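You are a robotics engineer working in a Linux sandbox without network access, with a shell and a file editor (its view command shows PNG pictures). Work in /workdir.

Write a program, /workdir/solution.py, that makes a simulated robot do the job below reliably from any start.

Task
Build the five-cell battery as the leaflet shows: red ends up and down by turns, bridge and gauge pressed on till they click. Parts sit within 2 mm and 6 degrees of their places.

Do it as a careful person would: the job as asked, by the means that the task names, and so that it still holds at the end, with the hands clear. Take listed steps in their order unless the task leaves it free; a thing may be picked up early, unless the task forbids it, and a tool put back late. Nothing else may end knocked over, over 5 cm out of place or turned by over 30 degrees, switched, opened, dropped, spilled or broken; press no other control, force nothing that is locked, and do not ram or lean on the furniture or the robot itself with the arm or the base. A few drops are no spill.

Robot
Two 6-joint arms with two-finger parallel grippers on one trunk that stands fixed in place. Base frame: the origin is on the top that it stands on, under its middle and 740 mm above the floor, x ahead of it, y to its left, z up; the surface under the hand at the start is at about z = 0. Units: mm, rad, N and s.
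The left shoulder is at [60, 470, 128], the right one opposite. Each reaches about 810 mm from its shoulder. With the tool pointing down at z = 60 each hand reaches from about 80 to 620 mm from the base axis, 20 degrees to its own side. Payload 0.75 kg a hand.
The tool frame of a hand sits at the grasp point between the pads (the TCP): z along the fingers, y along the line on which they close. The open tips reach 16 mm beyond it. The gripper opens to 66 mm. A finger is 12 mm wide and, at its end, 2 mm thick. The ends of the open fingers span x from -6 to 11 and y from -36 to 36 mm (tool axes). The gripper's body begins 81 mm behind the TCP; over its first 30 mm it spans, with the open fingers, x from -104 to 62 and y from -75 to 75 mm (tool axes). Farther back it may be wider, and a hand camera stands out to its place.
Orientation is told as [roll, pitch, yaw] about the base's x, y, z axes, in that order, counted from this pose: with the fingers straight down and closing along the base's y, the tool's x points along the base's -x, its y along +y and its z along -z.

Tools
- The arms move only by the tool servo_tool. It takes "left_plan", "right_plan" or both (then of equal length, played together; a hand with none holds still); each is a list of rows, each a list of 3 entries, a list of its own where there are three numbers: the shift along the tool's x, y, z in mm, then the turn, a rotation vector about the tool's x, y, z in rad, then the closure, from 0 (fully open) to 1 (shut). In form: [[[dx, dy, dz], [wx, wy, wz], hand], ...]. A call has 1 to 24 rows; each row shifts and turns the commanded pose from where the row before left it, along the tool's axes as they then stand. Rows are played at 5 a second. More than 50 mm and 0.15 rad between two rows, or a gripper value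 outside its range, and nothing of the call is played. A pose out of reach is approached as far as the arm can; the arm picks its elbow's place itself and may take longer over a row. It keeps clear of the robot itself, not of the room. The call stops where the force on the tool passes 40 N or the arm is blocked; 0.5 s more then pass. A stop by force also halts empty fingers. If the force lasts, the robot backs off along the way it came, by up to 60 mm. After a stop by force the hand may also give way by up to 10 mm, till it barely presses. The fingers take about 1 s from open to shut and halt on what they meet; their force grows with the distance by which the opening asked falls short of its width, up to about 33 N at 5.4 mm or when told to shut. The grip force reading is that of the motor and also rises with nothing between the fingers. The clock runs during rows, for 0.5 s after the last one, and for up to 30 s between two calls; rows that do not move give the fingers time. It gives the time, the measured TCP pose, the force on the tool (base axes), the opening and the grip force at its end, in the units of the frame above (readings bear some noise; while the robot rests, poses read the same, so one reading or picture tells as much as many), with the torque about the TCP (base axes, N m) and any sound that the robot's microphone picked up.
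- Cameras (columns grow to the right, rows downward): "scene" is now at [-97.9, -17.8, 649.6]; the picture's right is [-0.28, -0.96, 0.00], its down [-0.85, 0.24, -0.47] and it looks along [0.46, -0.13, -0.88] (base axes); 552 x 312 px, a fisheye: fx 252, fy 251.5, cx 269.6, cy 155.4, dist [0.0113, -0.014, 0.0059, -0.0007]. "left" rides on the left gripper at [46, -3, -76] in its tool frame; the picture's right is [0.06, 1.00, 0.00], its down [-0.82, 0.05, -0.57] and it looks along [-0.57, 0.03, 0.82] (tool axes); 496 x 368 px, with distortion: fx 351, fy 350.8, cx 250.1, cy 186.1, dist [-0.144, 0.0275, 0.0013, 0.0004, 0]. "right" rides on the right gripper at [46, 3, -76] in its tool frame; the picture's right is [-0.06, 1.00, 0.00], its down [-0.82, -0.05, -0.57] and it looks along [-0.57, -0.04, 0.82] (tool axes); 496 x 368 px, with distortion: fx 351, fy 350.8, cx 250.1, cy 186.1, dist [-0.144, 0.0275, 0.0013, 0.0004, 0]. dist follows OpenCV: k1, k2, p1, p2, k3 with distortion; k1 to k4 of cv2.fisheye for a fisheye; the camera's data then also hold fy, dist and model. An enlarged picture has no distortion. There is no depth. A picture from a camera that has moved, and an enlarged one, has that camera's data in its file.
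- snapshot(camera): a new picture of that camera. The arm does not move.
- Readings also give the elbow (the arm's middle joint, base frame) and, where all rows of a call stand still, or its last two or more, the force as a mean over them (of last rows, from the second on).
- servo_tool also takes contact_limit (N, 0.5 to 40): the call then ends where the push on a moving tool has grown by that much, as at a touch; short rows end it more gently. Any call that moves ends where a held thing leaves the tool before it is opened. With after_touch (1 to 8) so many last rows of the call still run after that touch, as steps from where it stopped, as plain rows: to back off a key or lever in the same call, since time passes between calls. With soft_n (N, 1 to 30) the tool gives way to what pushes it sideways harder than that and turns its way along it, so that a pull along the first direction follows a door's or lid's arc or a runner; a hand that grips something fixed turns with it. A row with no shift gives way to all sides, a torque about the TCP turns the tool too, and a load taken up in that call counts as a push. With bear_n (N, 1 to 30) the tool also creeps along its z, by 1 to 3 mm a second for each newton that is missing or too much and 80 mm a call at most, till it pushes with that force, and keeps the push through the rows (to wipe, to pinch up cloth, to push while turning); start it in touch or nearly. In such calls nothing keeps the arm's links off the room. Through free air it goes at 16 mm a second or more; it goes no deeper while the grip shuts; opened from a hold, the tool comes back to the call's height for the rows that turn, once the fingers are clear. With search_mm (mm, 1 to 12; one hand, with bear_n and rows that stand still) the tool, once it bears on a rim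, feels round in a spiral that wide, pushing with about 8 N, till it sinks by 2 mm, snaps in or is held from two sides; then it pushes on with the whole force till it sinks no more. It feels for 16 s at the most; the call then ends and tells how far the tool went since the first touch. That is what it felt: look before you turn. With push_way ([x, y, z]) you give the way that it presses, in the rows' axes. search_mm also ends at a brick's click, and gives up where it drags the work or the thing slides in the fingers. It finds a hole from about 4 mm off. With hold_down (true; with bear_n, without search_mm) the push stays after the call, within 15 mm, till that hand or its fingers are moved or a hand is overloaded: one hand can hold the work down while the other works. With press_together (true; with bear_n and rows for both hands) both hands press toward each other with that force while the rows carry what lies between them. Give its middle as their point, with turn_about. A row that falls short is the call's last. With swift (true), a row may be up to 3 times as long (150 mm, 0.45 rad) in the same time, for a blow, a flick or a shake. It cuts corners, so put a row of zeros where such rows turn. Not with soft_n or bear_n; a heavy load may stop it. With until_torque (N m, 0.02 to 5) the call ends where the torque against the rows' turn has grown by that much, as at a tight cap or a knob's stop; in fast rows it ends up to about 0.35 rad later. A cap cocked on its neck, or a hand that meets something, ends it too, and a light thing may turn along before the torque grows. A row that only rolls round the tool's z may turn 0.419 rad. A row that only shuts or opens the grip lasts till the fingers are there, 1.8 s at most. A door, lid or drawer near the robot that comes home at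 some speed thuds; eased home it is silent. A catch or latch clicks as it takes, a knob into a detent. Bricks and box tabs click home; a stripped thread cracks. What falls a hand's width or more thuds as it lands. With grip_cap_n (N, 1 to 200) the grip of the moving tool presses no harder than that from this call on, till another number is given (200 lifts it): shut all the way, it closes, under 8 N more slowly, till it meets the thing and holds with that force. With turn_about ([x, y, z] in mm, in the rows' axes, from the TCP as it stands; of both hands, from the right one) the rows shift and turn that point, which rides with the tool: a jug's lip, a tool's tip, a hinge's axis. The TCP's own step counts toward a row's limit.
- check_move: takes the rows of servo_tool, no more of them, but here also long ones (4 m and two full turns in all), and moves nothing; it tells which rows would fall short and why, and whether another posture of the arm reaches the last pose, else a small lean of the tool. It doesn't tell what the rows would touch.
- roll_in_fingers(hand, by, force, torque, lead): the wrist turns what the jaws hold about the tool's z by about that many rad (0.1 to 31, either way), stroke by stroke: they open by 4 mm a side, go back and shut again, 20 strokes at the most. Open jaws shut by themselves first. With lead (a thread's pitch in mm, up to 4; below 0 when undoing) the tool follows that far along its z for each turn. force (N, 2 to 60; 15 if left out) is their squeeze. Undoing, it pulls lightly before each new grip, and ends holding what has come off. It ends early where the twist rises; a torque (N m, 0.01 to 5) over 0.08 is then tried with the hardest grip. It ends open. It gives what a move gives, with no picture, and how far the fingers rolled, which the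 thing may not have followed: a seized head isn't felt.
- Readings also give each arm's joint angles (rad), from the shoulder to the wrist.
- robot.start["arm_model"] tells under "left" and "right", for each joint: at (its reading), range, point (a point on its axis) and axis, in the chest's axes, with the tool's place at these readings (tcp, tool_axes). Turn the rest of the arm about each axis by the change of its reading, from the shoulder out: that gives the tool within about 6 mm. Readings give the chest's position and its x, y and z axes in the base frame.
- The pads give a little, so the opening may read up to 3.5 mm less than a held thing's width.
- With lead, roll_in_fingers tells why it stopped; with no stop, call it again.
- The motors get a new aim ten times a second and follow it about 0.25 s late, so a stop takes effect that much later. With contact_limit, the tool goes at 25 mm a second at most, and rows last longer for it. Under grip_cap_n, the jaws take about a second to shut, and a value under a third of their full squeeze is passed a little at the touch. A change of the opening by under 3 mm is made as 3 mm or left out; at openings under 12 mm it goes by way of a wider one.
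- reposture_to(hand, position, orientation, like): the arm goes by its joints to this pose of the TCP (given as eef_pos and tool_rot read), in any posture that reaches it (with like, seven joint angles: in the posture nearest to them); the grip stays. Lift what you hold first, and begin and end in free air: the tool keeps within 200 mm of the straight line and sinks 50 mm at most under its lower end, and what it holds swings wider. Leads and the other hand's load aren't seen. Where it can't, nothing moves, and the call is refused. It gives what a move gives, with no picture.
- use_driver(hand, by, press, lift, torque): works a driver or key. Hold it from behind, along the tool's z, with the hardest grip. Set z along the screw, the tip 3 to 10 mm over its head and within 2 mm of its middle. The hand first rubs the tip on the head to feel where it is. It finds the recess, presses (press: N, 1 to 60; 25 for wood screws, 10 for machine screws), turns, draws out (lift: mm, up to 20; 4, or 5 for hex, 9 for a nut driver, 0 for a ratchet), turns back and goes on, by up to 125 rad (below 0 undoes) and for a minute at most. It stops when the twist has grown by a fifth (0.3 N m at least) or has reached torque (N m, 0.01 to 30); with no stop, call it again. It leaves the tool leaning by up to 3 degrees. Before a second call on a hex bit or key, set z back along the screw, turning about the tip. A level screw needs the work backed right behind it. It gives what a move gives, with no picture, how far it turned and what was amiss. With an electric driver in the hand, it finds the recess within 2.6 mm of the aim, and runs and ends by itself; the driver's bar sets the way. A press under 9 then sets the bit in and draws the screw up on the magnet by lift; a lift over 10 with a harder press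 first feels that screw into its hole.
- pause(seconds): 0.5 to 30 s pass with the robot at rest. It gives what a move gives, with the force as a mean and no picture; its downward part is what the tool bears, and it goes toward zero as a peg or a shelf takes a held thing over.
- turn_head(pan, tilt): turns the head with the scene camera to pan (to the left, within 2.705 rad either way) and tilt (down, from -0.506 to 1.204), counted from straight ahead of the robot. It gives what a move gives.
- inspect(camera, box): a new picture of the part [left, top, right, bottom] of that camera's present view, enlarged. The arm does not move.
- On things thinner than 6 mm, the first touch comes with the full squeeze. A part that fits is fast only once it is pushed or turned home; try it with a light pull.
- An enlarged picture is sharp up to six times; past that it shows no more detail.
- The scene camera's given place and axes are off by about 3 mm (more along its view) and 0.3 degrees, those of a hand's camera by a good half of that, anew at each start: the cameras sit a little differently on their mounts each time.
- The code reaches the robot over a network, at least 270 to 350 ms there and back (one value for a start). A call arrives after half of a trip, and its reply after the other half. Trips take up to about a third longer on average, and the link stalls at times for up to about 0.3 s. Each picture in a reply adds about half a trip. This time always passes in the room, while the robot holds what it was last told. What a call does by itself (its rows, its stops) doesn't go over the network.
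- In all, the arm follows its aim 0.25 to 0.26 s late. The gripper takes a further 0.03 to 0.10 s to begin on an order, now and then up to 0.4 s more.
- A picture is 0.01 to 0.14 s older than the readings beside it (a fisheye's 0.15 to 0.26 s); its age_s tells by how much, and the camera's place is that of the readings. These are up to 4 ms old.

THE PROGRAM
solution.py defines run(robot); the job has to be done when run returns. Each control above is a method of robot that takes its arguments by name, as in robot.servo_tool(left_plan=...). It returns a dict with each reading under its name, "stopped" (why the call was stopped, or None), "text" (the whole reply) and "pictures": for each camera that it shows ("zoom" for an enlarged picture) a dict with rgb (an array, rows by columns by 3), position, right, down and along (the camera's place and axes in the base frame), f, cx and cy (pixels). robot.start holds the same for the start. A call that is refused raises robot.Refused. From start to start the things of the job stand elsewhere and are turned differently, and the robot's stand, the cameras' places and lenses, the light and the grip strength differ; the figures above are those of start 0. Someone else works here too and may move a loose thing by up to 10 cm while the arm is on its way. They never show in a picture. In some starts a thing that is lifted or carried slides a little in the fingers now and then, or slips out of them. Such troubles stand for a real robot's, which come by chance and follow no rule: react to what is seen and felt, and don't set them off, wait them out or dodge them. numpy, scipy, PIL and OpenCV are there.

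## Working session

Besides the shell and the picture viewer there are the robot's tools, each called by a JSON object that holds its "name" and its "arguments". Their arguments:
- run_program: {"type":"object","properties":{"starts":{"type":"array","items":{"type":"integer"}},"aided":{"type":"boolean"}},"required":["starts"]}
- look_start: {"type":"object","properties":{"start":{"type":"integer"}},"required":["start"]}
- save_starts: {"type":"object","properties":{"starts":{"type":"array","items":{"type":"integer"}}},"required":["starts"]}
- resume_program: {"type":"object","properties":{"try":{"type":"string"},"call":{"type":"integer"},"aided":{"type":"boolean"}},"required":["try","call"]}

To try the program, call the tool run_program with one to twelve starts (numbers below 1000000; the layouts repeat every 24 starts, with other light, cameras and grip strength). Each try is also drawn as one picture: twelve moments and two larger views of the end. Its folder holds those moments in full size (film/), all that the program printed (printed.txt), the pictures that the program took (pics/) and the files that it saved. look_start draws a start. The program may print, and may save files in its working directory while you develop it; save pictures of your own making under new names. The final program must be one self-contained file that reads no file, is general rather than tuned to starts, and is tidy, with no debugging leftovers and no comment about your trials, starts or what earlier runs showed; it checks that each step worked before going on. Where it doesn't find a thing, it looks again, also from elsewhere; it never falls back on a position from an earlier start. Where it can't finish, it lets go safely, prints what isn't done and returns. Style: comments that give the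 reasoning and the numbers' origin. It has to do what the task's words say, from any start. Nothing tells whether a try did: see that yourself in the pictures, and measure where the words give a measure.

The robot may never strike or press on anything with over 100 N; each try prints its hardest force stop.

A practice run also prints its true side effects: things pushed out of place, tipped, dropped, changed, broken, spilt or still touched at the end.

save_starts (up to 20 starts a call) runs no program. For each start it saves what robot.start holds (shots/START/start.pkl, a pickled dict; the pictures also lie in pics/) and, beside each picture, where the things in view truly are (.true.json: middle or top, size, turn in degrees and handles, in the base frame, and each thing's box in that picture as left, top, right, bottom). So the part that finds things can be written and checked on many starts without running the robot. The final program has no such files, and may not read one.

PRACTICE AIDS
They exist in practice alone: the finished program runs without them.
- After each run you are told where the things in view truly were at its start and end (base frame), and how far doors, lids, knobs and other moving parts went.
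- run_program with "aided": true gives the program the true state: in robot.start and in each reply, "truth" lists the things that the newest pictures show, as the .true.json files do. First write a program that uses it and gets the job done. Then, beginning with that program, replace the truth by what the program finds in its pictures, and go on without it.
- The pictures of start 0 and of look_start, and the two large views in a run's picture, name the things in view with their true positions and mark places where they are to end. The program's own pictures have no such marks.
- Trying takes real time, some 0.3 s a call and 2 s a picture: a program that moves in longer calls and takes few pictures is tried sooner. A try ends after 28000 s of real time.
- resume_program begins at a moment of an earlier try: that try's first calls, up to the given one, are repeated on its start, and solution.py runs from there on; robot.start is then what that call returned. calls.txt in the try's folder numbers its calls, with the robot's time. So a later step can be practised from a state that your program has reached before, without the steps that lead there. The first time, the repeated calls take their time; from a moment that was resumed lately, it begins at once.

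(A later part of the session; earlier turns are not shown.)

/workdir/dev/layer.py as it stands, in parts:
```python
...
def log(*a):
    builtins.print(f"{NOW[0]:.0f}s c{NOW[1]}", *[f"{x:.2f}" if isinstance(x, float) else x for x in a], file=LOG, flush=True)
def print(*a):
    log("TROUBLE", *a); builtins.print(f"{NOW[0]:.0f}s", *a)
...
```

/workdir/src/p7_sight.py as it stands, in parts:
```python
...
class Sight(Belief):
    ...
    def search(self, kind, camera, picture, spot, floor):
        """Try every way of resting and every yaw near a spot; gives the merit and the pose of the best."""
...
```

View /workdir/tmp/a.png

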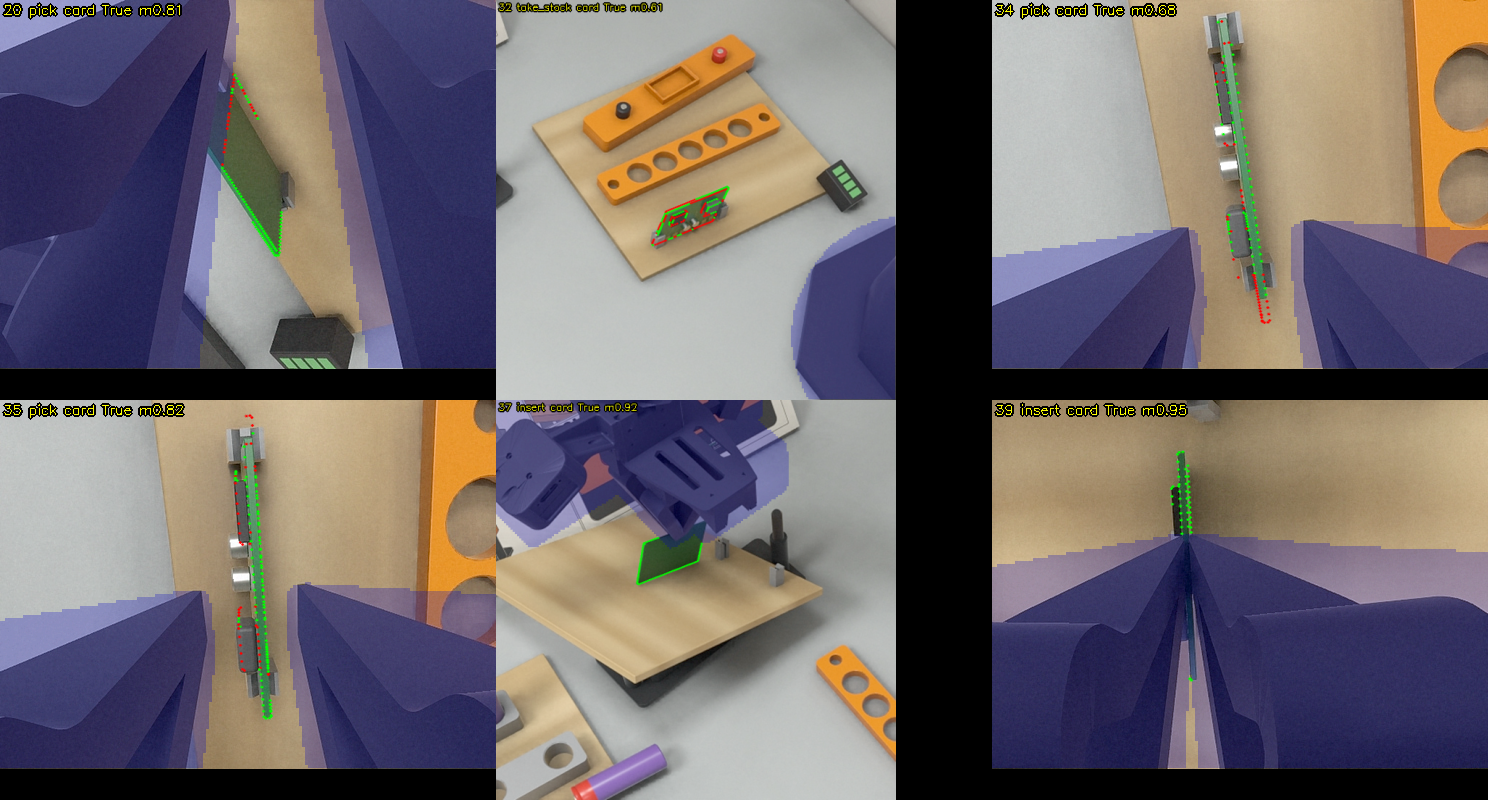

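```bash
cd /workdir; cat > tmp/stat2.py <<'EOF'
import glob,re,collections,numpy as np
D=collections.defaultdict(list)
for f in glob.glob('/workdir/runs/03[068]_*/log.txt')+glob.glob('/workdir/runs/044_*/log.txt'):
    if '044_start76' in f or '044_start81' in f: continue
    phase='';n=0;first=True;stocks=0
    for l in open(f):
        m=re.search(r' DO (\w+)',l)
        if m: phase=m.group(1); n=0; stocks+=phase=='take_stock'
        m=re.search(r'#\d+ (hand|head) (.*) (True) m([\d.]+)',l)
        if m:
            n+=1
            if phase=='pick': D['pick%d '%min(n,2)+m.group(2)].append(float(m.group(4)))
            if phase=='release': D['putdown '+m.group(2)].append(float(m.group(4)))
            if phase=='take_stock': D[('stock0 ' if stocks==1 else 'stock ')+m.group(2)].append(float(m.group(4)))
for k in sorted(D): v=np.array(D[k]); print(f"{k:22s} n{len(v):4d} min {v.min():.2f} p5 {np.percentile(v,5):.2f} med {np.median(v):.2f}  <.8: {(v<.8).mean():.2f} <.75: {(v<.75).mean():.2f} <.7: {(v<.7).mean():.2f}")
EOF
python tmp/stat2.py; awk '/556s c[0-9]* TROUBLE/{p=1} p' runs/044_start81/log.txt | grep -E "DO pick|TROUBLE|spacer" | cut -c1-150 | head -24;  grep -B4 "556s c[0-9]* TROUBLE" runs/044_start81/log.txt | cut -c1-150
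```

```text
pick1 bridge           n  51 min 0.74 p5 0.83 med 0.97  <.8: 0.02 <.75: 0.02 <.7: 0.00
pick1 card             n  48 min 0.70 p5 0.78 med 0.87  <.8: 0.06 <.75: 0.04 <.7: 0.00
pick1 cell             n 298 min 0.77 p5 0.82 med 0.91  <.8: 0.01 <.75: 0.00 <.7: 0.00
pick1 gauge            n  80 min 0.71 p5 0.81 med 0.93  <.8: 0.04 <.75: 0.04 <.7: 0.00
pick1 spacer           n  49 min 0.72 p5 0.79 med 0.89  <.8: 0.06 <.75: 0.04 <.7: 0.00
pick2 bridge           n  48 min 0.76 p5 0.93 med 0.98  <.8: 0.02 <.75: 0.00 <.7: 0.00
pick2 card             n  46 min 0.73 p5 0.79 med 0.84  <.8: 0.07 <.75: 0.02 <.7: 0.00
pick2 cell             n 290 min 0.80 p5 0.82 med 0.92  <.8: 0.00 <.75: 0.00 <.7: 0.00
pick2 gauge            n  69 min 0.60 p5 0.81 med 0.93  <.8: 0.03 <.75: 0.03 <.7: 0.03
pick2 spacer           n  46 min 0.81 p5 0.83 med 0.89  <.8: 0.00 <.75: 0.00 <.7: 0.00
putdown cell           n  60 min 0.85 p5 0.89 med 0.98  <.8: 0.00 <.75: 0.00 <.7: 0.00
putdown gauge          n  16 min 0.80 p5 0.81 med 0.86  <.8: 0.00 <.75: 0.00 <.7: 0.00
stock bridge           n  48 min 0.91 p5 0.91 med 0.98  <.8: 0.00 <.75: 0.00 <.7: 0.00
stock card             n  10 min 0.69 p5 0.72 med 0.79  <.8: 0.60 <.75: 0.10 <.7: 0.10
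stock cell             n 240 min 0.74 p5 0.79 med 0.89  <.8: 0.10 <.75: 0.00 <.7: 0.00
stock gauge            n  70 min 0.74 p5 0.79 med 0.94  <.8: 0.07 <.75: 0.01 <.7: 0.00
stock holder           n  70 min 0.82 p5 0.89 med 0.95  <.8: 0.00 <.75: 0.00 <.7: 0.00
stock leaflet          n  70 min 0.81 p5 0.81 med 0.87  <.8: 0.00 <.75: 0.00 <.7: 0.00
stock parts board      n  70 min 0.86 p5 0.90 med 0.94  <.8: 0.00 <.75: 0.00 <.7: 0.00
stock rack             n  70 min 0.86 p5 0.87 med 0.90  <.8: 0.00 <.75: 0.00 <.7: 0.00
stock spacer           n  48 min 0.92 p5 0.95 med 0.98  <.8: 0.00 <.75: 0.00 <.7: 0.00
stock0 bridge          n  46 min 0.91 p5 0.92 med 0.99  <.8: 0.00 <.75: 0.00 <.7: 0.00
stock0 card            n  46 min 0.68 p5 0.72 med 0.77  <.8: 0.74 <.75: 0.20 <.7: 0.04
stock0 cell            n 230 min 0.80 p5 0.82 med 0.90  <.8: 0.00 <.75: 0.00 <.7: 0.00
stock0 gauge           n  46 min 0.81 p5 0.85 med 0.94  <.8: 0.00 <.75: 0.00 <.7: 0.00
stock0 holder          n  46 min 0.89 p5 0.90 med 0.98  <.8: 0.00 <.75: 0.00 <.7: 0.00
stock0 leaflet         n  46 min 0.82 p5 0.83 med 0.89  <.8: 0.00 <.75: 0.00 <.7: 0.00
stock0 parts board     n  46 min 0.84 p5 0.84 med 0.89  <.8: 0.00 <.75: 0.00 <.7: 0.00
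stock0 rack            n  46 min 0.76 p5 0.78 med 0.83  <.8: 0.17 <.75: 0.00 <.7: 0.00
stock0 spacer          n  46 min 0.80 p5 0.90 med 0.98  <.8: 0.00 <.75: 0.00 <.7: 0.00
556s c364 TROUBLE A setback: the part has left the fingers.
565s c380   #193 head spacer False m0.30 q0.21 n10 moved [ 0.4 -0.3 -3.3] [ 0.1  1.5 -2.6] sig [1.1 1.2 1.3]
565s c382   #194 head spacer True m0.77 q0.66 n41 moved [-1.1  1.9 -2.3] [ 0.1 -2.  -1.6] sig [19.8 19.8  6.2]
565s c382 DO carry_out the spacer
565s c382 DO pick spacer@[ 276. -252.   27.] up[0.21 0.15 0.97] cost 11.9 skew 0 w28 at [62.  0. -2.] dir [ 0.  0. -1.]
587s c384   #195 hand spacer False m0.21 q0.10 n42 moved [-5.1 -0.5  1.2] [0.3 2.4 4.2] sig [3.6 3.9 2.6]
587s c386 TROUBLE A setback: the spacer is not where it was.
599s c401   #207 head spacer False m0.30 q0.21 n10 moved [ 0.3  0.  -3.9] [-0.   1.5 -2.7] sig [1.1 1.2 1.3]
599s c403   #208 head spacer True m0.72 q0.63 n41 moved [-0.2 -0.1  0.1] [-0.1 -0.3 -0.2] sig [20.  19.8  5.1]
633s c413 DO carry_out the spacer
633s c413 DO pick spacer@[ 283. -261.   15.] up[0.16 0.02 0.99] cost 7.7 skew 0 w28 at [ 0.  0. -2.] dir [ 0.  0. -1.]
642s c415   #233 hand spacer False m0.53 q0.37 n41 moved [ 1.  -4.  -0.6] [0.2 2.7 7.3] sig [3.3 3.5 1.8]
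642s c418 TROUBLE A setback: the spacer is not where it was.
655s c433   #245 head spacer False m0.30 q0.21 n10 moved [ 0.5  0.3 -4. ] [ 0.3  1.7 -2.5] sig [1.1 1.2 1.3]
655s c435 DO carry_out the spacer
670s c438   #246 head spacer True m0.78 q0.68 n41 moved [ 0.7 -6.6 -7.1] [-0.1  2.4 -2.6] sig [19.8 19.9  5.9]
670s c438 DO pick spacer@[ 278. -252.   27.] up[0.17 0.17 0.97] cost 13.4 skew 0 w28 at [-24.   0.  -2.] dir [ 0.  0. -1.]
682s c440   #247 hand spacer False m0.34 q0.15 n41 moved [-9.4  2.9 -5. ] [ 0.2 -0.4  2. ] sig [3.5 3.9 2.6]
682s c444 TROUBLE A setback: the spacer is not where it was.
697s c459   #259 head spacer False m0.29 q0.20 n10 moved [ 0.2 -1.2 -1.6] [ 0.3  1.6 -2.6] sig [1.1 1.2 1.3]
697s c461   #260 head spacer True m0.78 q0.68 n41 moved [ 0.7 -7.5 -8. ] [-0.2  2.2 -2.6] sig [19.7 19.9  6. ]
697s c461 DO carry_out the spacer
697s c461 DO pick spacer@[ 277. -252.   27.] up[0.18 0.18 0.97] cost 14.5 skew 0 w28 at [-62.   0.  -2.] dir [-0.  0. -1.]
718s c463   #261 hand spacer False m0.34 q0.19 n37 moved [-1.9 -0.9 -0.5] [-0.2 -4.8  6.1] sig [3.7 4.2 3. ]
552s c363     follow n4 at [ 286. -387.   60.] err [ 0.3 -0.2  0.7] dq [-1 -3  0  0  1  0] F [-0.2, -0.1, -3.7] w 27.30
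552s c363 DO insert the spacer @[ 292. -188.   52.] up[-0.  0.  1.]
556s c364 TEXT servo_tool ['stopped in row 9 (right hand): the held thing left the tool; the commanded pose is now the measured one']
556s c364     follow n9 at [ 284. -200.  125.] err [ -7.9 -13.4   2.4] dq [  2 -47  52 -14   0   4] F [-0.5, 0.3, -0.8] w 0.00
556s c364 TROUBLE A setback: the part has left the fingers.
```

```bash
cd /workdir; ls; wc -l src/*; cat mk.sh; cat src/p9*.py
```

```text
bak
dev
mk.sh
mont.py
ov.sh
pics
runs
shots
solution.py
src
start0
survey
tmp
   95 src/p1_geometry.py
  125 src/p2_shapes.py
   76 src/p3_models.py
  271 src/p4_vision.py
  181 src/p5_arm.py
  103 src/p6_filter.py
  274 src/p7_sight.py
  207 src/p8_plan.py
  496 src/p9_job.py
 1828 total
#!/bin/bash
# mk.sh [stop_at] [resume state] [experiment file]
cd /workdir
{ cat src/p*.py; echo; echo "DEV_PATIENCE=${PAT:-7}; STOP_AT=${1:-99}; RESUME='${2}'; TRACED=[n for n in ('calibrate','pick','put_down','insert','release','carry_out','press','withdraw','take_stock','set_aside','verify') if hasattr(Job,n)]"
  if [ -n "$3" ]; then cat $3; else printf 'def EXPERIMENT(job):\n    job.build(); job.finish()\n'; fi
  cat dev/layer.py; } > solution.py
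python -c "import ast;ast.parse(open('/workdir/solution.py').read())"; python -m pyflakes solution.py 2>/dev/null
# ---------------------------------------------------------------- the job

# The leaflet's steps: each part's pose in the holder (the gauge's in the bridge) and how deep it goes in,
# both as the models give them, and how well it has to be aimed: to about a third of what the chamfers catch.
Step = namedtuple("Step", "name kind seat depth aim clicks", defaults=[False])
STEPS = [Step("the card", CARD, shift(0, -28, 25), 18.6, 0.5),
         *[Step(f"a cell, red end {end}, in socket {k + 1}", CELL, shift(*SOCKETS[k], 38.6) @ way_up, 19.7, 0.7)
           for end, way_up, sockets in (("up", UPRIGHT, (0, 2, 4)), ("down", OVERTURNED, (1, 3))) for k in sockets],
         Step("the spacer", SPACER, shift(z=52.3), 28.7, 0.7),
         Step("the bridge", BRIDGE, shift(z=78.6), 6, 0.6, clicks=True),
         Step("the gauge", GAUGE, shift(z=15.7), 5.2, 0.45, clicks=True)]
# A fallen card is held at a slant. If its slot cannot be reached so, it is first stood there the other way round.
CARD_REVERSED = STEPS[0]._replace(name="the reversed card", seat=STEPS[0].seat @ turn(z=np.pi))
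ABOVE_ALL = 140                     # a height of the TCP at which the fingers clear the finished battery
PARK = shift(300, -480, 260) @ DOWN                 # from here the arm hides nothing from the head's camera
TOUCH, PRESS = 6, 31                # N: just over the joints' friction, and the most that a push fit takes
SPRING = 3                          # N/mm: how the arm gives way
WIGGLES = 1.5, 2, 2.5               # radii of the circles that free a part from a rim, about a chamfer's width
PATIENCE = 30                       # setbacks in all


class Job:
    def __init__(self, robot):
        self.arm = Arm(robot)
        if robot.start["left_eef_pos"][1] < 300:        # the left hand would be in the way, and in the view
            robot.reposture_to(hand="left", position=[330, 430, 260], orientation=[0, 0, 0],
                               like=[0, 0, 0, 1.6, 0, 1.6, 0])
        self.sight = Sight(robot, self.arm)
        self.tool, self.holder = self.sight.tool, self.sight.holder
        self.held, self.calibrated = None, False
        self.fast = {}              # by step: the parts that have clicked home, and those locked in under them
        self.setbacks = 0           # since the last step that was finished
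        self.dice = np.random.default_rng(0)

    # ------------------------------------------------------------ moving

    def obstacles(self, *left_out):
        return ([(thing.kind, thing.pose) for thing in self.sight.known(self.held, *left_out)]
                + [(kind, np.eye(4)) for kind in FIXTURES])

    def straight(self, tool, pace=0.2, **options):
        """Move the true tool along a line to this pose."""
        start = self.tool.pose
        move = twist(inv(start) @ tool)
        way = joints_for(np.array([start @ step(share * move) for share in np.linspace(0, 1, 8)]))
        self.arm.follow(paced(way - self.tool.offsets, pace), **options)

    def load(self):
        return apply(self.held.local, self.held.kind.skin) if self.held else np.zeros((0, 3))

    def travel(self, tool, opening=None):
        """Swing over to this pose by the joints, in an arch as low as the things in between allow."""
        widest = max(self.arm.opening, opening or 0)
        way = free_way(self.tool.joints, joints_for(tool), widest, self.obstacles(), self.load())
        self.arm.follow(paced(way - self.tool.offsets, 0.75), opening)
        if self.arm.push > 10 and self.tool.pose[2, 3] > tool[2, 3] + 5:       # friction alone does not do both
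            raise Halted("the hand has come down on something")

    def with_headroom(self, tool):
        """The lowest pose over this one that has room for the 15 mm by which a swing may miss its end."""
        poses, obstacles, load = [lifted(tool, height) for height in range(0, 61, 10)], self.obstacles(), self.load()
        poses = poses[:1] + [pose for pose in poses[1:] if spare_turn(joints_for(pose)).min() > 0]
        return max(poses, key=lambda pose: clearance(joints_for(pose), self.arm.opening, obstacles, 15, load) // 3)

    def home_in(self, tool, within, tries, point=(0, 0, 0)):
        """Bring this point of the tool to its place, sideways above all. The joints stick, so it takes some tries."""
        for _ in range(tries):
            if np.linalg.norm((apply(self.tool.pose, point) - apply(tool, point)) * (1, 1, 0.3)) < within:
                break
            self.straight(tool)

    def lower(self, tool, height, force, rim=None):
        """From this height over a pose, go down till the tool pushes with this force or a catch clicks.

        The force reading bears the joints' friction, so it is averaged with what the arm tells as a spring.
        Parts stick on chamfers: one that stops early, at the height `rim` or under it, is wiggled so that it slides on.
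        """
        clicks, wiggles, aim, push = self.arm.clicks, list(WIGGLES), height, 0
        while aim > -force / SPRING - 6 and self.arm.push < PRESS and self.arm.clicks == clicks:
            if push < force:
                aim -= np.clip((force - push) / SPRING, 1.2, 2.5)
                self.straight(lifted(tool, aim), 0.1, free=False)
            elif rim and wiggles and 4 < height < rim + 4.5:
                radius = wiggles.pop(0)
                way = [shift(radius * np.cos(angle), radius * np.sin(angle), aim) @ tool for angle in circle(16)]
                way += [lifted(tool, aim)] * 2
                self.arm.follow(list(joints_for(np.array(way)) - self.tool.offsets), free=False)
            else:
                break
            height = self.tool.pose[2, 3] - tool[2, 3]
            push = (self.arm.push + SPRING * (height - aim)) / 2

    def ease(self):
        """Take the push off the tool, so that it does not jump when the fingers open."""
        self.straight(self.tool.pose, free=False)

    def withdraw(self):
        """Get out from between the things, and out of the head camera's view."""
        if not self.held and self.arm.closure == 1:
            self.arm.grip(min(WIDE, self.arm.opening + 7))
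        if self.tool.pose[2, 3] < ABOVE_ALL:
            self.straight(lifted(self.tool.pose, 35) if self.held else self.tool.pose @ shift(z=-30), 0.3, free=False)
            self.straight(lifted(self.tool.pose, max(0, ABOVE_ALL - self.tool.pose[2, 3])), 0.5)
        self.travel(PARK)

    # ------------------------------------------------------------ looking

    def look(self, *things, head=True):
        """Measure things with the hand's camera and the head's: True for those in place, False if gone, else None."""
        verdicts = dict.fromkeys(things)
        for camera in [self.sight.head] * head + [self.sight.hand]:
            picture = self.sight.photograph(camera, np.vstack([thing.skin for thing in things]))
            for thing in verdicts if picture else ():
                verdict = self.sight.measure(picture, camera, thing)
                if verdict or verdicts[thing] is None:
                    verdicts[thing] = verdict
        return verdicts

    def confirm(self, part):
        """Measure a loose part from close by. If it is not there as it was, it may at least still be in view."""
        if not self.look(part, head=False)[part]:
            self.sight.refute(part)
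            self.sight.survey(self.sight.hand)
            raise Trouble(f"the {part.kind.name} is not where it was")

    def viewpoint(self, point, distance, roll):
        """A pose that has the hand's camera looking at a point, with plenty of room and the wrist rolled about so."""
        obstacles, poses = self.obstacles(), []
        for yaw, pitch in product(circle(16), (0, 0.3)):
            # The camera is 46 mm beside the TCP and 76 mm behind it; at a slant of 1 in 2 it sees past the fingers.
            pose = shift(*point) @ turn(z=yaw) @ turn(y=pitch) @ DOWN @ shift(distance / 2 - 46, 0, 76 - distance)
            joints = joints_for(pose)
            if spare_turn(joints).min() > 0:
                poses.append((abs(joints[5] - roll) - clearance(joints, WIDE, obstacles, 45) / 10, pose))
        return min(poses, key=first, default=(0, PARK))[1]

    def calibrate(self):
        """Look at the holder from three sides, which shows the errors of the joints and of the cameras."""
        self.calibrated = False
        self.sight.doubt_joints()
        for roll in (0, -1.3, 1.3):
            self.travel(self.viewpoint(apply(self.holder.pose, (0, 0, 20)), 215, roll))
            gone = self.sight.check(self.holder) is False
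            if gone or not self.look(self.holder, *self.built(), head=False)[self.holder]:
                raise Trouble("the holder is not where it was")
        self.calibrated = True

    def seek(self, kind):
        """The things of this kind that are not built in yet; if none is known, the bench is searched from all sides."""
        def spare():
            return [thing for thing in self.sight.known(*self.built()) if thing.kind is kind]

        for spot in grid((170, 370), (-520, 80), 200):
            if spare():
                break
            self.travel(self.viewpoint(spot, 300, 0), None if self.held else WIDE)
            self.sight.survey(self.sight.head)
            self.sight.survey(self.sight.hand)
        if not spare():
            self.sight.refuted.clear()      # since it is nowhere else, the places that have failed get another turn
            raise Trouble(f"the {kind.name} cannot be found")
        return spare()

    def take_stock(self):
        """Look the whole bench over: check what is known, and search for what is missing, first in its own place."""
        sight = self.sight
        for thing in sight.things:
            if thing.found and thing is not self.held and thing not in self.fast.values():
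                sight.nudged(thing, 0.5 if thing.parent else 3)
                sight.check(thing, GOOD if thing.kind in REPEATING else FAIR)
        if self.calibrated:
            sight.survey(sight.head, HOLDER)
        for stage in STEPS if self.calibrated and self.holder.found else ():
            lost = [thing for thing in sight.things if thing.kind is stage.kind and thing.local is None]
            if lost and not self.seated(stage):
                self.presume(lost[0], stage, 1)
                if not (sight.check(lost[0]) and self.seated(stage)):
                    lost[0].local = None
            if not self.done(stage):
                break
        sight.survey(sight.head)
        self.seek(HOLDER)

    # ------------------------------------------------------------ what is done

    def base(self, stage):
        return self.sight.bridge if stage.kind is GAUGE else self.holder

    def presume(self, part, stage, within):
        """Take a part to be in this step's place, within so many mm."""
        self.sight.put(part, self.base(stage), stage.seat, spread(within * np.array([1, 1, 1, 0.03, 0.03, 0.03])))

    def seated(self, stage):
        """The part that is in this step's place, if any.

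        The bounds lie between what the cameras err by and the least that a part is off by when it has missed.
        """
        if stage.name in self.fast:
            return self.fast[stage.name]
        for part in self.sight.known(self.held) if self.base(stage).found else ():
            for turned in SYMMETRIES[part.kind] if part.kind is stage.kind else ():
                error = twist(inv(self.base(stage).pose @ stage.seat @ turned) @ part.pose)
                aside, high, askew = np.hypot(*error[:2]), abs(error[2]), np.linalg.norm(error[3:])
                if aside < 3.5 and high < 2.5 + stage.depth / 6 and askew < 0.22:
                    return part
        return None

    def done(self, stage):
        return stage.name in self.fast or (not stage.clicks and self.seated(stage) is not None)

    def built(self):
        return [self.seated(stage) for stage in STEPS if self.done(stage)]

    def clicked(self, stage, part):
        self.fast.update({step.name: self.seated(step) for step in STEPS if self.done(step)}, **{stage.name: part})

    # ------------------------------------------------------------ handling

    @property
    def squeeze(self):
        """The room that a grip may lack: at first only the models' error, and more with each setback."""
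        return min(max(1.5, self.setbacks), 6)

    def reluctance(self, tool):
        """A pose near the arm's base has to be allowed by the robot, if possible with 6 mm to spare."""
        cost = self.dice.uniform(0, max(0, self.setbacks - 1))      # after setbacks, other grips get their turn
        if off_limits(tool, 20) == 20:
            return cost
        inward = SHOULDER[:2] - tool[:2, 3]
        for margin, more in ((6, 0), (1, 4)):
            joints = joints_for(shift(*inward * margin / np.hypot(*inward)) @ tool)
            if self.arm.reaches(tool_pose(joints - self.tool.offsets)):
                return cost + more
        return np.inf

    def plan(self, part, stage):
        """The next move for a part toward this step's place; with no step, toward any free spot."""
        goal = stage and self.base(stage).pose @ stage.seat
        held = Grip(inv(part.local), self.arm.load) if part is self.held else None
        return best_move(part.kind, part.pose, goal, self.obstacles(part), self.squeeze, self.reluctance, held)

    def choose(self, stage):
        """The part for this step, and its first move."""
        def rank(part):
            """One that has fallen onto the holder goes first, then the one that has to be turned over least."""
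            apart = HOLDER.distance(apply(inv(self.holder.pose), part.skin)).min()
            return apart > 8, round(-part.pose[2, 2] * stage.seat[2, 2])

        spare = sorted(self.seek(stage.kind), key=rank)
        for _, parts in groupby(spare, rank):
            part, move = min(((part, self.plan(part, stage)) for part in parts), key=lambda choice: choice[1].cost)
            if move.grip:
                return part, move
        if stage is not STEPS[0] or self.seated(CARD_REVERSED):
            self.sight.refute(spare[0])
            raise Trouble(f"no grip reaches the {stage.kind.name}")
        self.carry_out(CARD_REVERSED)
        return self.choose(stage)

    def pick(self, part, move):
        """Come near in two stages, measuring the part anew at each; then grip it, check its width and lift it."""
        sight, grip = self.sight, move.grip
        width = grip.width + 18 * abs(move.skew)

        def tool_at(back):
            return skewed(part.pose, move.skew) @ grip.pose @ shift(z=-back)

        def opening():
            """As much room between the fingers and the part as they have on their far sides."""
            joints, obstacles = joints_for(tool_at(0)), self.obstacles(part)
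            gap = max((8, 6, 4, 2.5), key=lambda gap: min(gap, clearance(joints, width + 2 * gap, obstacles, 10)))
            return min(width + 2 * gap, WIDE)

        self.travel(tool_at(BACK_OFF), max(opening(), 14))
        sight.nudged(part, 2.5)
        self.confirm(part)
        if np.isinf(tightness(tool_at(0), grip.width, self.obstacles(part), self.squeeze)):
            raise Trouble(f"the {part.kind.name} has to be gripped in another way")
        self.straight(tool_at(18), opening=opening())
        self.confirm(part)
        self.home_in(tool_at(18), 1, 3)
        try:
            self.straight(tool_at(0), 0.1, contact_limit=12)
            self.home_in(tool_at(0), 1.3, 1)
        except Halted:      # the tips may have touched the top that the part lies on
            if np.linalg.norm(self.tool.pose[:3, 3] - tool_at(0)[:3, 3]) > 3.5:
                raise
        self.arm.grip(0)
        if not grip.width - 4 < self.arm.opening < width + 2:       # the pads give by up to 3.5 mm
            sight.refute(part)
            raise Trouble(f"the fingers missed the {part.kind.name}")
        self.held, self.arm.load = part, grip.width
        part.local = part.local @ inv(part.pose) @ skewed(part.pose, move.skew)
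        sight.hand_over(part, self.tool)
        # The pads centre the part and turn it square. Then they give by 1 mm; less means that it is wedged askew.
        askew = max(0, self.arm.opening + 0.7 - grip.width) / 8
        sight.loosen(part, spread([1, 3, 1, 0.06 + askew, 0.03 + askew, 0.1 + askew], grip.pose @ shift(z=12)))
        local, jacobian = sight.between(self.tool, part)
        square = [1, 3, 5]
        sight.observe((adjoint(inv(grip.pose)) @ jacobian)[square], -twist(local @ grip.pose)[square],
                      np.diag([0.5, 0.02 + askew, 0.02 + askew + abs(move.skew) / 3]) ** 2)
        self.straight(self.with_headroom(lifted(self.tool.pose, 35)), 0.3, free=False)

    def look_at_load(self, slide, *others):
        """Measure the held part, which may have slid between the pads by about so many mm, and what it is to go on."""
        self.sight.nudged(self.held, slide)
        seen = self.look(*others, self.held)
        if others and seen[others[-1]] is False:
            raise Trouble(f"the {others[-1].kind.name} is not where it was")
        return seen[self.held]

    def disown(self):
        """From now on the held part no longer moves with the tool."""
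        part, self.held, self.arm.load = self.held, None, None
        self.sight.hand_over(part, None)
        part.heading = part.pose[:3, 0]
        return part

    def release(self):
        """Open by just 3.5 mm a side, so as not to touch the neighbours, and back off along the fingers."""
        self.ease()
        opening = max(self.arm.load + 7, 13)
        self.disown()
        self.arm.grip(opening)
        self.straight(self.tool.pose @ shift(z=-BACK_OFF), 0.3, free=False)

    def put_down(self, target):
        """Set the held part down by feel, and see how it has come to rest."""
        part = self.held
        self.travel(lifted(target, 35) @ inv(part.local))
        height = 6 if self.look_at_load(2) else 35
        self.straight(lifted(target, height) @ inv(part.local))
        self.lower(target @ inv(part.local), height, TOUCH - 1)
        self.release()
        self.sight.nudged(part, 3)
        self.sight.settle(part)
        self.confirm(part)

    def set_aside(self):
        """Put the held part on a free spot. If it cannot rest there as it is held, it is let go as it touches."""
        part = self.held
        target = self.plan(part, None).target
        if target is None:
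            target = resting(part.kind, DOWN @ part.local, *free_spots(self.obstacles())[0], 0, 0)
        self.put_down(target)

    def insert(self, stage, target):
        """Aim the held part from just over its place and feel it in; if it stands on the rim, look and aim anew."""
        part, base = self.held, self.base(stage)
        seat, clicks = inv(base.pose) @ target, self.arm.clicks
        nose = apply(inv(seat), (*seat[:2, 3], apply(seat, part.kind.corners)[:, 2].min()))

        def tool_at(height):
            return lifted(base.pose @ seat, height) @ inv(part.local)

        def height():
            return part.pose[2, 3] - (base.pose @ seat)[2, 3]

        def level():
            return np.linalg.norm(twist(inv(base.pose @ seat) @ part.pose)[3:]) < 0.1

        def look(slide):
            if not self.look_at_load(slide, self.holder, base):
                if slide > 1:       # even with room all round
                    self.set_aside()
                raise Trouble(f"the {part.kind.name} did not show in the fingers")
            if np.isinf(strain(tool_at(0)) + tightness(tool_at(0), self.arm.load, self.obstacles(), self.squeeze)):
                raise Trouble(f"the {part.kind.name} has shifted too far in the fingers")

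        self.travel(self.with_headroom(tool_at(stage.depth + 28)))
        look(2)
        self.home_in(tool_at(height()), 2.5, 2, apply(part.local, nose))        # so as to pass between its neighbours
        for _ in range(4):
            self.straight(tool_at(stage.depth + 7), free=False)
            self.sight.nudged(self.holder, 0.5)
            look(0.5)
            self.home_in(tool_at(stage.depth + 2.5), stage.aim, 8, apply(part.local, nose))
            self.lower(tool_at(0), stage.depth + 2.5, TOUCH, rim=stage.depth)
            if stage.clicks and self.arm.clicks == clicks and height() < 0.75 * stage.depth:
                self.lower(tool_at(0), height(), PRESS)
            if self.arm.clicks > clicks or (not stage.clicks and height() < stage.depth / 2):
                break
            self.sight.nudged(self.holder, 1)
            look(1)
            if level() and height() < stage.depth / 2:
                break
            if level() and -min(4.5, stage.depth / 4) < height() - stage.depth < 4.5:
                self.sight.touches(part, height() - stage.depth + 0.4)      # on the rim, or a little down its chamfer
        else:
            raise Trouble(f"{stage.name} does not go in")
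        if stage.clicks and self.arm.clicks > clicks:
            self.clicked(stage, part)
        self.release()
        self.verify(stage, part)

    def press(self, stage):
        """Press a part that lies in its place home, with the tips of the shut fingers."""
        part, clicks = self.seated(stage), self.arm.clicks
        top = part.kind.prisms[0].z[1]
        tips = np.array([shift(z=top) @ turn(z=yaw) @ DOWN @ shift(-PAD[0], 0, -PAD[1]) for yaw in (0, np.pi)])
        tip = tips[strain(part.pose @ tips).argmin()]
        self.travel(lifted(part.pose @ tip, 25), 0)
        if not self.look(self.holder, part)[part]:
            raise Trouble(f"{stage.name} is not where it was")
        self.home_in(lifted(part.pose @ tip, 8), 1, 4)
        self.lower(part.pose @ tip, 8, PRESS)
        if self.arm.clicks > clicks:
            self.clicked(stage, part)
        self.straight(lifted(self.tool.pose, BACK_OFF), 0.3, free=False)
        self.arm.grip(30)
        if not self.done(stage):
            raise Trouble(f"{stage.name} did not click")
        self.verify(stage, part)

    def verify(self, stage, part):
        """See that the part is in its place, and that those before it still are."""
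        self.presume(part, stage, 1.5)
        self.sight.nudged(self.holder, 1)
        loose = [thing for thing in self.built() if thing not in self.fast.values()]
        seen = self.look(self.holder, self.base(stage), *loose, part)
        if not seen[part] or self.seated(stage) is not part or False in map(seen.get, loose):
            raise Trouble(f"not all is in its place after {stage.name}")
        self.presume(part, stage, 0.3)

    def carry_out(self, stage):
        """Make whatever moves this step needs, till its part is seen in place and, if it is to, has clicked."""
        if self.held and self.held.kind is not stage.kind:
            self.set_aside()
        for _ in range(5):          # the longest way has three stopovers and a press
            if self.seated(stage) and self.setbacks % 3 < 2:      # what does not click is taken out now and then
                self.press(stage)
            else:
                if not self.held:
                    self.pick(*self.choose(stage))
                move = self.plan(self.held, stage)
                if move.final:
                    self.insert(stage, move.target)
                elif move.grip:
                    self.put_down(move.target)
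                else:
                    self.set_aside()
            if self.done(stage):
                self.setbacks = 0
                return
        raise Trouble(f"{stage.name} does not get to its place")

    def build(self):
        """Work through the steps. After any trouble, stand back, take stock and go on from what is really there."""
        for attempt in range(PATIENCE):
            with self.troubles_noted():
                if attempt:
                    self.withdraw()
                self.take_stock()
                # What keeps failing is begun afresh, with empty fingers and a new measure of the arm's errors.
                if not self.calibrated or self.setbacks % 4 == 3:
                    if self.held:
                        self.set_aside()
                    self.calibrate()
                for stage in STEPS:
                    if not self.done(stage):
                        self.carry_out(stage)
                    if stage.kind is CARD:      # in the shadow of the cells it cannot be told from the black holder
                        self.fast[stage.name] = self.seated(stage)
                break

    def finish(self):
        """Put down what is still held, take the hand away, and tell how far the job got."""
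        for _ in range(3):
            with self.troubles_noted():
                if self.held:
                    self.withdraw()
                    self.set_aside()
                self.withdraw()
                break
        missing = [stage.name for stage in STEPS if not self.done(stage)]
        if missing:
            print(f"Not in place: {'; '.join(missing)}.")
        else:
            print("The battery is built; bridge and gauge have clicked.")

    @contextmanager
    def troubles_noted(self):
        """Whatever goes wrong, a refused call included, must not leave the hand at the work with a part in it."""
        try:
            yield
        except Exception as trouble:
            print(f"A setback: {trouble}.")
            self.setbacks += 1
            if isinstance(trouble, Dropped):
                self.disown().local = None


def run(robot):
    job = Job(robot)
    job.build()
    job.finish()
```

```bash
cd /workdir; cat src/p7*.py
```

```text
# ---------------------------------------------------------------- looking

HEAD = -0.5, 1.0                    # pan and tilt that put the whole work area in the middle of the fisheye
AREA = (20, 520), (-630, 170)       # x and y between which the job's things are looked for
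KINDS = [LEAFLET, BOARD, RACK, HOLDER, BRIDGE, SPACER, *[CELL] * 5, CARD, GAUGE]       # in the order of the search


def grid(xs, ys, gap, z=0):
    return np.array([(x, y, z) for x in np.arange(xs[0], xs[1] + 1, gap) for y in np.arange(ys[0], ys[1] + 1, gap)])


def in_area(point):
    return all(low < value < high for value, (low, high) in zip(point, AREA))


def resting(kind, rest, x, y, yaw, floor):
    """The pose of a thing that rests on a level floor with its middle over x, y."""
    pose = turn(z=yaw) @ rest
    middle, lowest = apply(pose, kind.middle), apply(pose, kind.corners)[:, 2].min()
    return shift(x - middle[0], y - middle[1], 0 if kind.lean == LEVEL else floor - lowest) @ pose


def resting_doubt(kind, pose, across):
    """The covariance of such a pose."""
    return spread([across, across, 0.2 + 25 * kind.lean, kind.lean, kind.lean, 0.2], level_at(pose, kind.middle))


class Sight(Belief):
    """Finds the things with the head's camera, and keeps track of them with both cameras."""

    def __init__(self, robot, arm):
        super().__init__(arm, KINDS)
        self.robot, self.arm = robot, arm
        self.holder, self.bridge = self.things[3:5]
        robot.turn_head(pan=HEAD[0], tilt=HEAD[1])
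        self.lens = {self.head: robot.snapshot(camera="scene")["pictures"]["scene"],
                     self.hand: robot.start["pictures"]["right"]}
        self.mount = inv(read_tool(robot.start)) @ camera_pose(self.lens[self.hand])
        # The errors are those that the robot's description names.
        self.doubt_joints()
        self.put(self.hand, self.tool, self.mount, spread([1.5] * 3 + [0.004] * 3))
        self.put(self.head, None, camera_pose(self.lens[self.head]), spread([3, 3, 5] + [0.005] * 3))
        self.white, self.last_joints = {}, arm.joints
        self.refuted = []           # kinds, and the points at which they could not be had

    def doubt_joints(self):
        self.put(self.tool, None, None, np.diag([0.02, 0.015, 0.015, 0.035, 0.035, 0.04]) ** 2)

    def known(self, *left_out):
        return [thing for thing in self.things if thing.found and thing not in left_out]

    def play(self, thing, by):
        """The covariance of a shift by about so many mm: between the pads, or along what the thing rests on."""
        lean, swing = thing.kind.lean, 1 / thing.kind.radius
        if thing.parent is self.tool:       # it slides along the pads, and turns above all about their closing line
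            return spread(by * np.array([1, 0.2, 1, swing / 2, 0.045, swing / 2]), inv(thing.local) @ shift(z=12))
        axes = level_at(thing.pose, thing.kind.middle)
        return spread(by * np.array([1, 1, 2 * lean, 0.1 * lean, 0.1 * lean, swing]), axes)

    def nudged(self, thing, by):
        self.loosen(thing, self.play(thing, by))

    def bodies(self, camera, things):
        view = inv(camera.pose)
        return [(thing.kind, view @ thing.pose) for thing in things]

    def scenery(self, camera):
        """The bodies that a search passes over: the known things and the arm's base, which is as black as the gauge."""
        return self.bodies(camera, self.known()) + [(tier, inv(camera.pose)) for tier in ARM_BASE]

    def photograph(self, camera, points, pitch=3):
        """An enlarged picture round these points, with the robot marked in it; None if they are out of view."""
        lens, seen = self.lens[camera], apply(inv(camera.pose), points)
        size = np.array(lens["rgb"].shape[1::-1])
        aside = np.hypot(*seen[:, :2].T) + 1e-9
        angle = np.arctan2(aside, seen[:, 2])
        # Only a box is wanted, so both lenses are taken simply: the hand's lies between a pinhole and a fisheye.
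        radius = angle if camera is self.head else (angle + np.tan(np.minimum(angle, 1.2))) / 2
        pixels = [lens["cx"], lens["cy"]] + seen[:, :2] * (lens["f"] * radius / aside)[:, None]
        pixels = pixels[((pixels > 0) & (pixels < size)).all(1)]
        if len(pixels) < 3:
            return None
        margin = 8 if camera is self.head else 30
        # Enlarging by more than six times shows no more.
        half = np.maximum(np.ptp(pixels, axis=0) / 2 + margin, size.max() / 12 if camera is self.head else size / 5)
        middle = (pixels.min(0) + pixels.max(0)) / 2
        box = np.r_[np.maximum(middle - half, 0), np.minimum(middle + half, size)]
        name = "scene" if camera is self.head else "right"
        data = self.robot.inspect(camera=name, box=box.astype(int).tolist())["pictures"]["zoom"]
        if camera is self.hand:     # the arm may have crept on since its last reading
            self.arm.joints = joints_for(camera_pose(data) @ inv(self.mount))
        # The joints' errors change a little with the posture: by some mrad for a radian.
        self.loosen(self.tool, np.eye(6) * (2e-3 ** 2 * np.linalg.norm(self.arm.joints - self.last_joints)))
        self.last_joints = self.arm.joints
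        picture = Picture(data, self.white.get(camera, 128), pitch)
        self.hide_robot(picture, camera)
        if camera not in self.white:
            self.white[camera] = self.table_colour(picture, camera)
            hidden, picture = picture.hidden, Picture(data, self.white[camera], pitch)
            picture.hidden = hidden
        return picture

    def table_colour(self, picture, camera):
        """Most of the work area is bare table, so the median of what shows of it is the table's colour."""
        pixels = picture.pixels(apply(inv(camera.pose), grid((100, 400), (-330, 150), 8)))
        column, row = pixels[picture.shows(pixels)].astype(int).T
        return np.median(picture.rgb[row, column], axis=0)

    def hide_robot(self, picture, camera):
        view, tool = inv(camera.pose), self.tool.pose
        pieces = [apply(tool, piece) for side in (1, -1) for piece in finger(side, self.arm.opening)]
        margin = 1.5
        if camera is self.head:
            _, upper, fore, rolled, _, _ = links(self.tool.joints)
            limbs = [upper[:3, 3], apply(upper, (0, 0, UPPER_ARM[2])), fore[:3, 3], rolled[:3, 3]]
            pieces += [apply(tool, piece) for piece in HAND]
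            pieces += [np.vstack([ends[0] + 42 * BALL, ends[1] + 42 * BALL]) for ends in zip(limbs, limbs[1:])]
            for tier in ARM_BASE:
                picture.hide(apply(view, tier.skin))
            # Until the hand's camera has seen the bench, the arm's place is known only roughly.
            margin = 3 + 250 * np.sqrt(np.diag(self.doubt)[self.tool.slot].max())
        for piece in pieces:
            picture.hide(apply(view, (piece[:, None] + margin * BALL).reshape(-1, 3)))

    def measure(self, picture, camera, thing, reach=10, least=FAIR):
        """Fit a thing to a picture. True if it is about where it should be, False if not, None if it hardly shows."""
        prior, jacobian = self.between(camera, thing)
        bodies = self.bodies(camera, [thing] + self.known(thing))
        points = visible_edges(picture, bodies).points
        if len(points) < 15 or agreement(picture, bodies)[1].sum() < 40:
            return None
        plain, floor = len(points) > len(thing.kind.rims) / 8, model_error(prior, points)
        doubt = jacobian @ self.doubt @ jacobian.T + floor
        merit, fit = best_fit(picture, bodies, doubt, reach)
        if merit < GOOD and plain and (thing.parent is self.tool or not (thing.parent or thing.kind in REPEATING)):
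            # It may have slipped or been pushed. Only a clearly better fit is believed.
            play = self.play(thing, 6)
            afresh = best_fit(picture, bodies, doubt + play, 10)
            if afresh[0] > max(merit + 0.08, 0.7 if thing.parent else GOOD):
                self.loosen(thing, play)
                (merit, fit), doubt = afresh, doubt + play
        # In front of the black holder or fingers, the card's black chips tell nothing.
        if merit < least or (not (thing.kind is CARD and thing.parent) and mistaken(picture, bodies, fit.pose)):
            return False if plain else None
        # Where many edges are not met, some that are met are the wrong ones.
        floor *= (1 + 10 * max(0, 0.85 - fit.quality)) ** 2
        self.absorb(jacobian, doubt, twist(inv(prior) @ fit.pose), fit.information, floor)
        return True

    def whole(self, thing):
        """The model of a thing together with the parts that sit in it."""
        parts = [(self.whole(part), part.local) for part in self.things
                 if part.parent is thing and part.local is not None]
        if not parts:
            return thing.kind
        colours = dict.fromkeys(thing.kind.colours + [colour for kind, _ in parts for colour in kind.colours])
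        prisms = thing.kind.prisms + [prism.moved(pose) for kind, pose in parts for prism in kind.prisms]
        return Kind(thing.kind.name, list(colours), prisms, lean=thing.kind.lean)

    def refute(self, thing):
        """Forget where a thing was taken to be, and note that it could not be had there."""
        self.refuted.append((thing.kind, thing.pose[:3, 3]))
        thing.local = None

    def mistrusted(self, kind, pose):
        """Where that has happened twice, something else is probably being mistaken for it."""
        return sum(other is kind and np.linalg.norm(point - pose[:3, 3]) < 20 for other, point in self.refuted) > 1

    def find(self, thing, camera, overview):
        """Look for a thing at every patch of its main colour that nothing known explains, the largest first."""
        kind, eye, others = self.whole(thing), camera.pose, self.scenery(camera)
        free = unexplained(overview, others)
        patches = np.uint8(free & (overview.paints == kind.colours[0]))
        count, _, stats, middles = cv2.connectedComponentsWithStats(patches)
        areas, best = stats[:, cv2.CC_STAT_AREA], (FAIR, None, None)
        for patch in sorted(range(1, count), key=lambda n: -areas[n])[:8]:
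            ray = overview.rays(middles[[patch]] * overview.pitch)
            way = eye[:3, :3] @ ray[0]
            spot = eye[:3, 3] + way * (20 - eye[2, 3]) / way[2]
            if best[0] < GOOD and areas[patch] > kind.radius / 8 and (in_area(spot) or kind is LEAFLET):
                picture = self.photograph(camera, spot + 1.4 * kind.radius * BALL)
                places = [(spot, self.floor_under(spot[None])[0])]
                behind = eye[:3, 3] + way * min(cast(others, ray)[0][0], 1e4)
                if behind[2] > 15 and kind.lean > 0.1 and in_area(behind):      # it may lie on top of what is there
                    places.append((behind + way * 9 / way[2], behind[2]))
                for place in places if picture else ():
                    merit, pose = self.search(kind, camera, picture, *place)
                    if merit > best[0] and not self.mistrusted(thing.kind, pose):
                        best = merit, pose, picture
        _, pose, picture = best
        if picture is not None:
            # The card's plain back does not show its top. But it topples over its long edge, which keeps its heading.
            if kind is CARD and pose[2, 1] > 0.5 and pose[:3, 0] @ thing.heading < 0:
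                pose = pose @ turn(y=np.pi)
            self.put(thing, None, pose, resting_doubt(kind, pose, 20))
            if not self.measure(picture, camera, thing, 4):
                thing.local = None
            elif kind.lean > 0.1:
                self.settle(thing)

    def search(self, kind, camera, picture, spot, floor):
        """Try every way of resting and every yaw near a spot; gives the merit and the pose of the best."""
        view, others = inv(camera.pose), self.scenery(camera)
        free = unexplained(picture, others)

        def slid(pose, across):
            score, seen = slide(picture, free, kind, view @ pose, resting_doubt(kind, pose, across))
            return score, inv(view) @ seen

        def fitted(pose, reach):
            """A fit counts for less where most of it is out of view, hidden, or explained by other things."""
            seen = view @ pose
            merit, fit = rated_fit(picture, [(kind, seen)] + others, seen, resting_doubt(kind, pose, 10), reach)
            if fit is None:
                return 0, pose
            whole, shown = (sketch(picture, [(kind, fit.pose)] + more)[1] == 0 for more in ([], others))
            share = picture.shows(picture.pixels(apply(fit.pose, kind.skin))).mean() / 0.8
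            return merit * min(1, share, (shown & free).sum() / (0.65 * whole.sum() + 1)), inv(view) @ fit.pose

        best = 0, None
        for rest, odds in kind.rests:
            if best[0] > 0.95 * odds:
                break
            yaws = circle(48 if kind.radius > 60 else 24)
            tries = [slid(resting(kind, rest, *spot[:2], yaw, floor), kind.radius / 5) for yaw in yaws]
            scores = np.array([score for score, _ in tries])
            peaks = [tries[k] for k in np.flatnonzero(scores >= np.maximum(np.roll(scores, 1), np.roll(scores, -1)))]
            merit, pose = max((fitted(slid(pose, 5)[1], 10) for _, pose in sorted(peaks, key=first)[-4:]), key=first)
            if kind.lean > 0.1 and 0.4 < merit < 0.9:     # it may lean on a board's edge
                pivot = frame(origin=apply(pose, kind.middle))
                leans = [pivot @ turn(0.35 * np.cos(way), 0.35 * np.sin(way)) @ inv(pivot) @ pose for way in circle(8)]
                merit, pose = max((merit + 0.02, pose), *(fitted(lean, 5) for lean in leans), key=first)
            best = max(best, (merit * odds, pose), key=first)
        if best[0] > FAIR and mistaken(picture, [(kind, view @ best[1])] + others, view @ best[1]):
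            return max((fitted(best[1] @ turned, 5) for turned in LOOK_ALIKES[kind]), key=first)
        return best

    def floor_under(self, points):
        """The height of the table, or of a board or plate, under each point."""
        floor = np.zeros(len(points))
        for board in self.known():
            if board.kind in (BOARD, RACK, HOLDER):
                plate = board.kind.prisms[0]
                floor[(abs(apply(inv(board.pose), points)[:, :2] - plate.middle) < plate.half - 1).all(1)] = BASE_TOP
        return floor

    def touches(self, thing, gap):
        """Take in that a thing touches what it seemed so far above. That tells its distance better than its size."""
        up = thing.pose[2, :3]
        rise = np.r_[up, np.cross(thing.kind.middle, up)][None] @ thing.jacobian(self.size)
        self.observe(rise, [-gap], np.eye(1) * 0.6 ** 2)

    def settle(self, thing):
        """A loose thing near the table or a board lies on it."""
        gap = (thing.skin[:, 2] - self.floor_under(thing.skin)).min()
        if gap < 10:
            self.touches(thing, gap)

    def check(self, thing, least=FAIR):
        """Measure a thing with the head's camera; it is lost if that shows it to be gone."""
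        picture = self.photograph(self.head, thing.skin)
        verdict = picture and self.measure(picture, self.head, thing, least=least)
        if verdict is False:
            thing.local = None
        return verdict

    def survey(self, camera, kind=None):
        """Search the camera's whole view for all that is missing, or for that of one kind."""
        missing = [thing for thing in self.things if thing.local is None and kind in (None, thing.kind)]
        overview = missing and self.photograph(camera, grid(*AREA, 30), pitch=2)
        for thing in missing if overview else ():
            self.find(thing, camera, overview)
```

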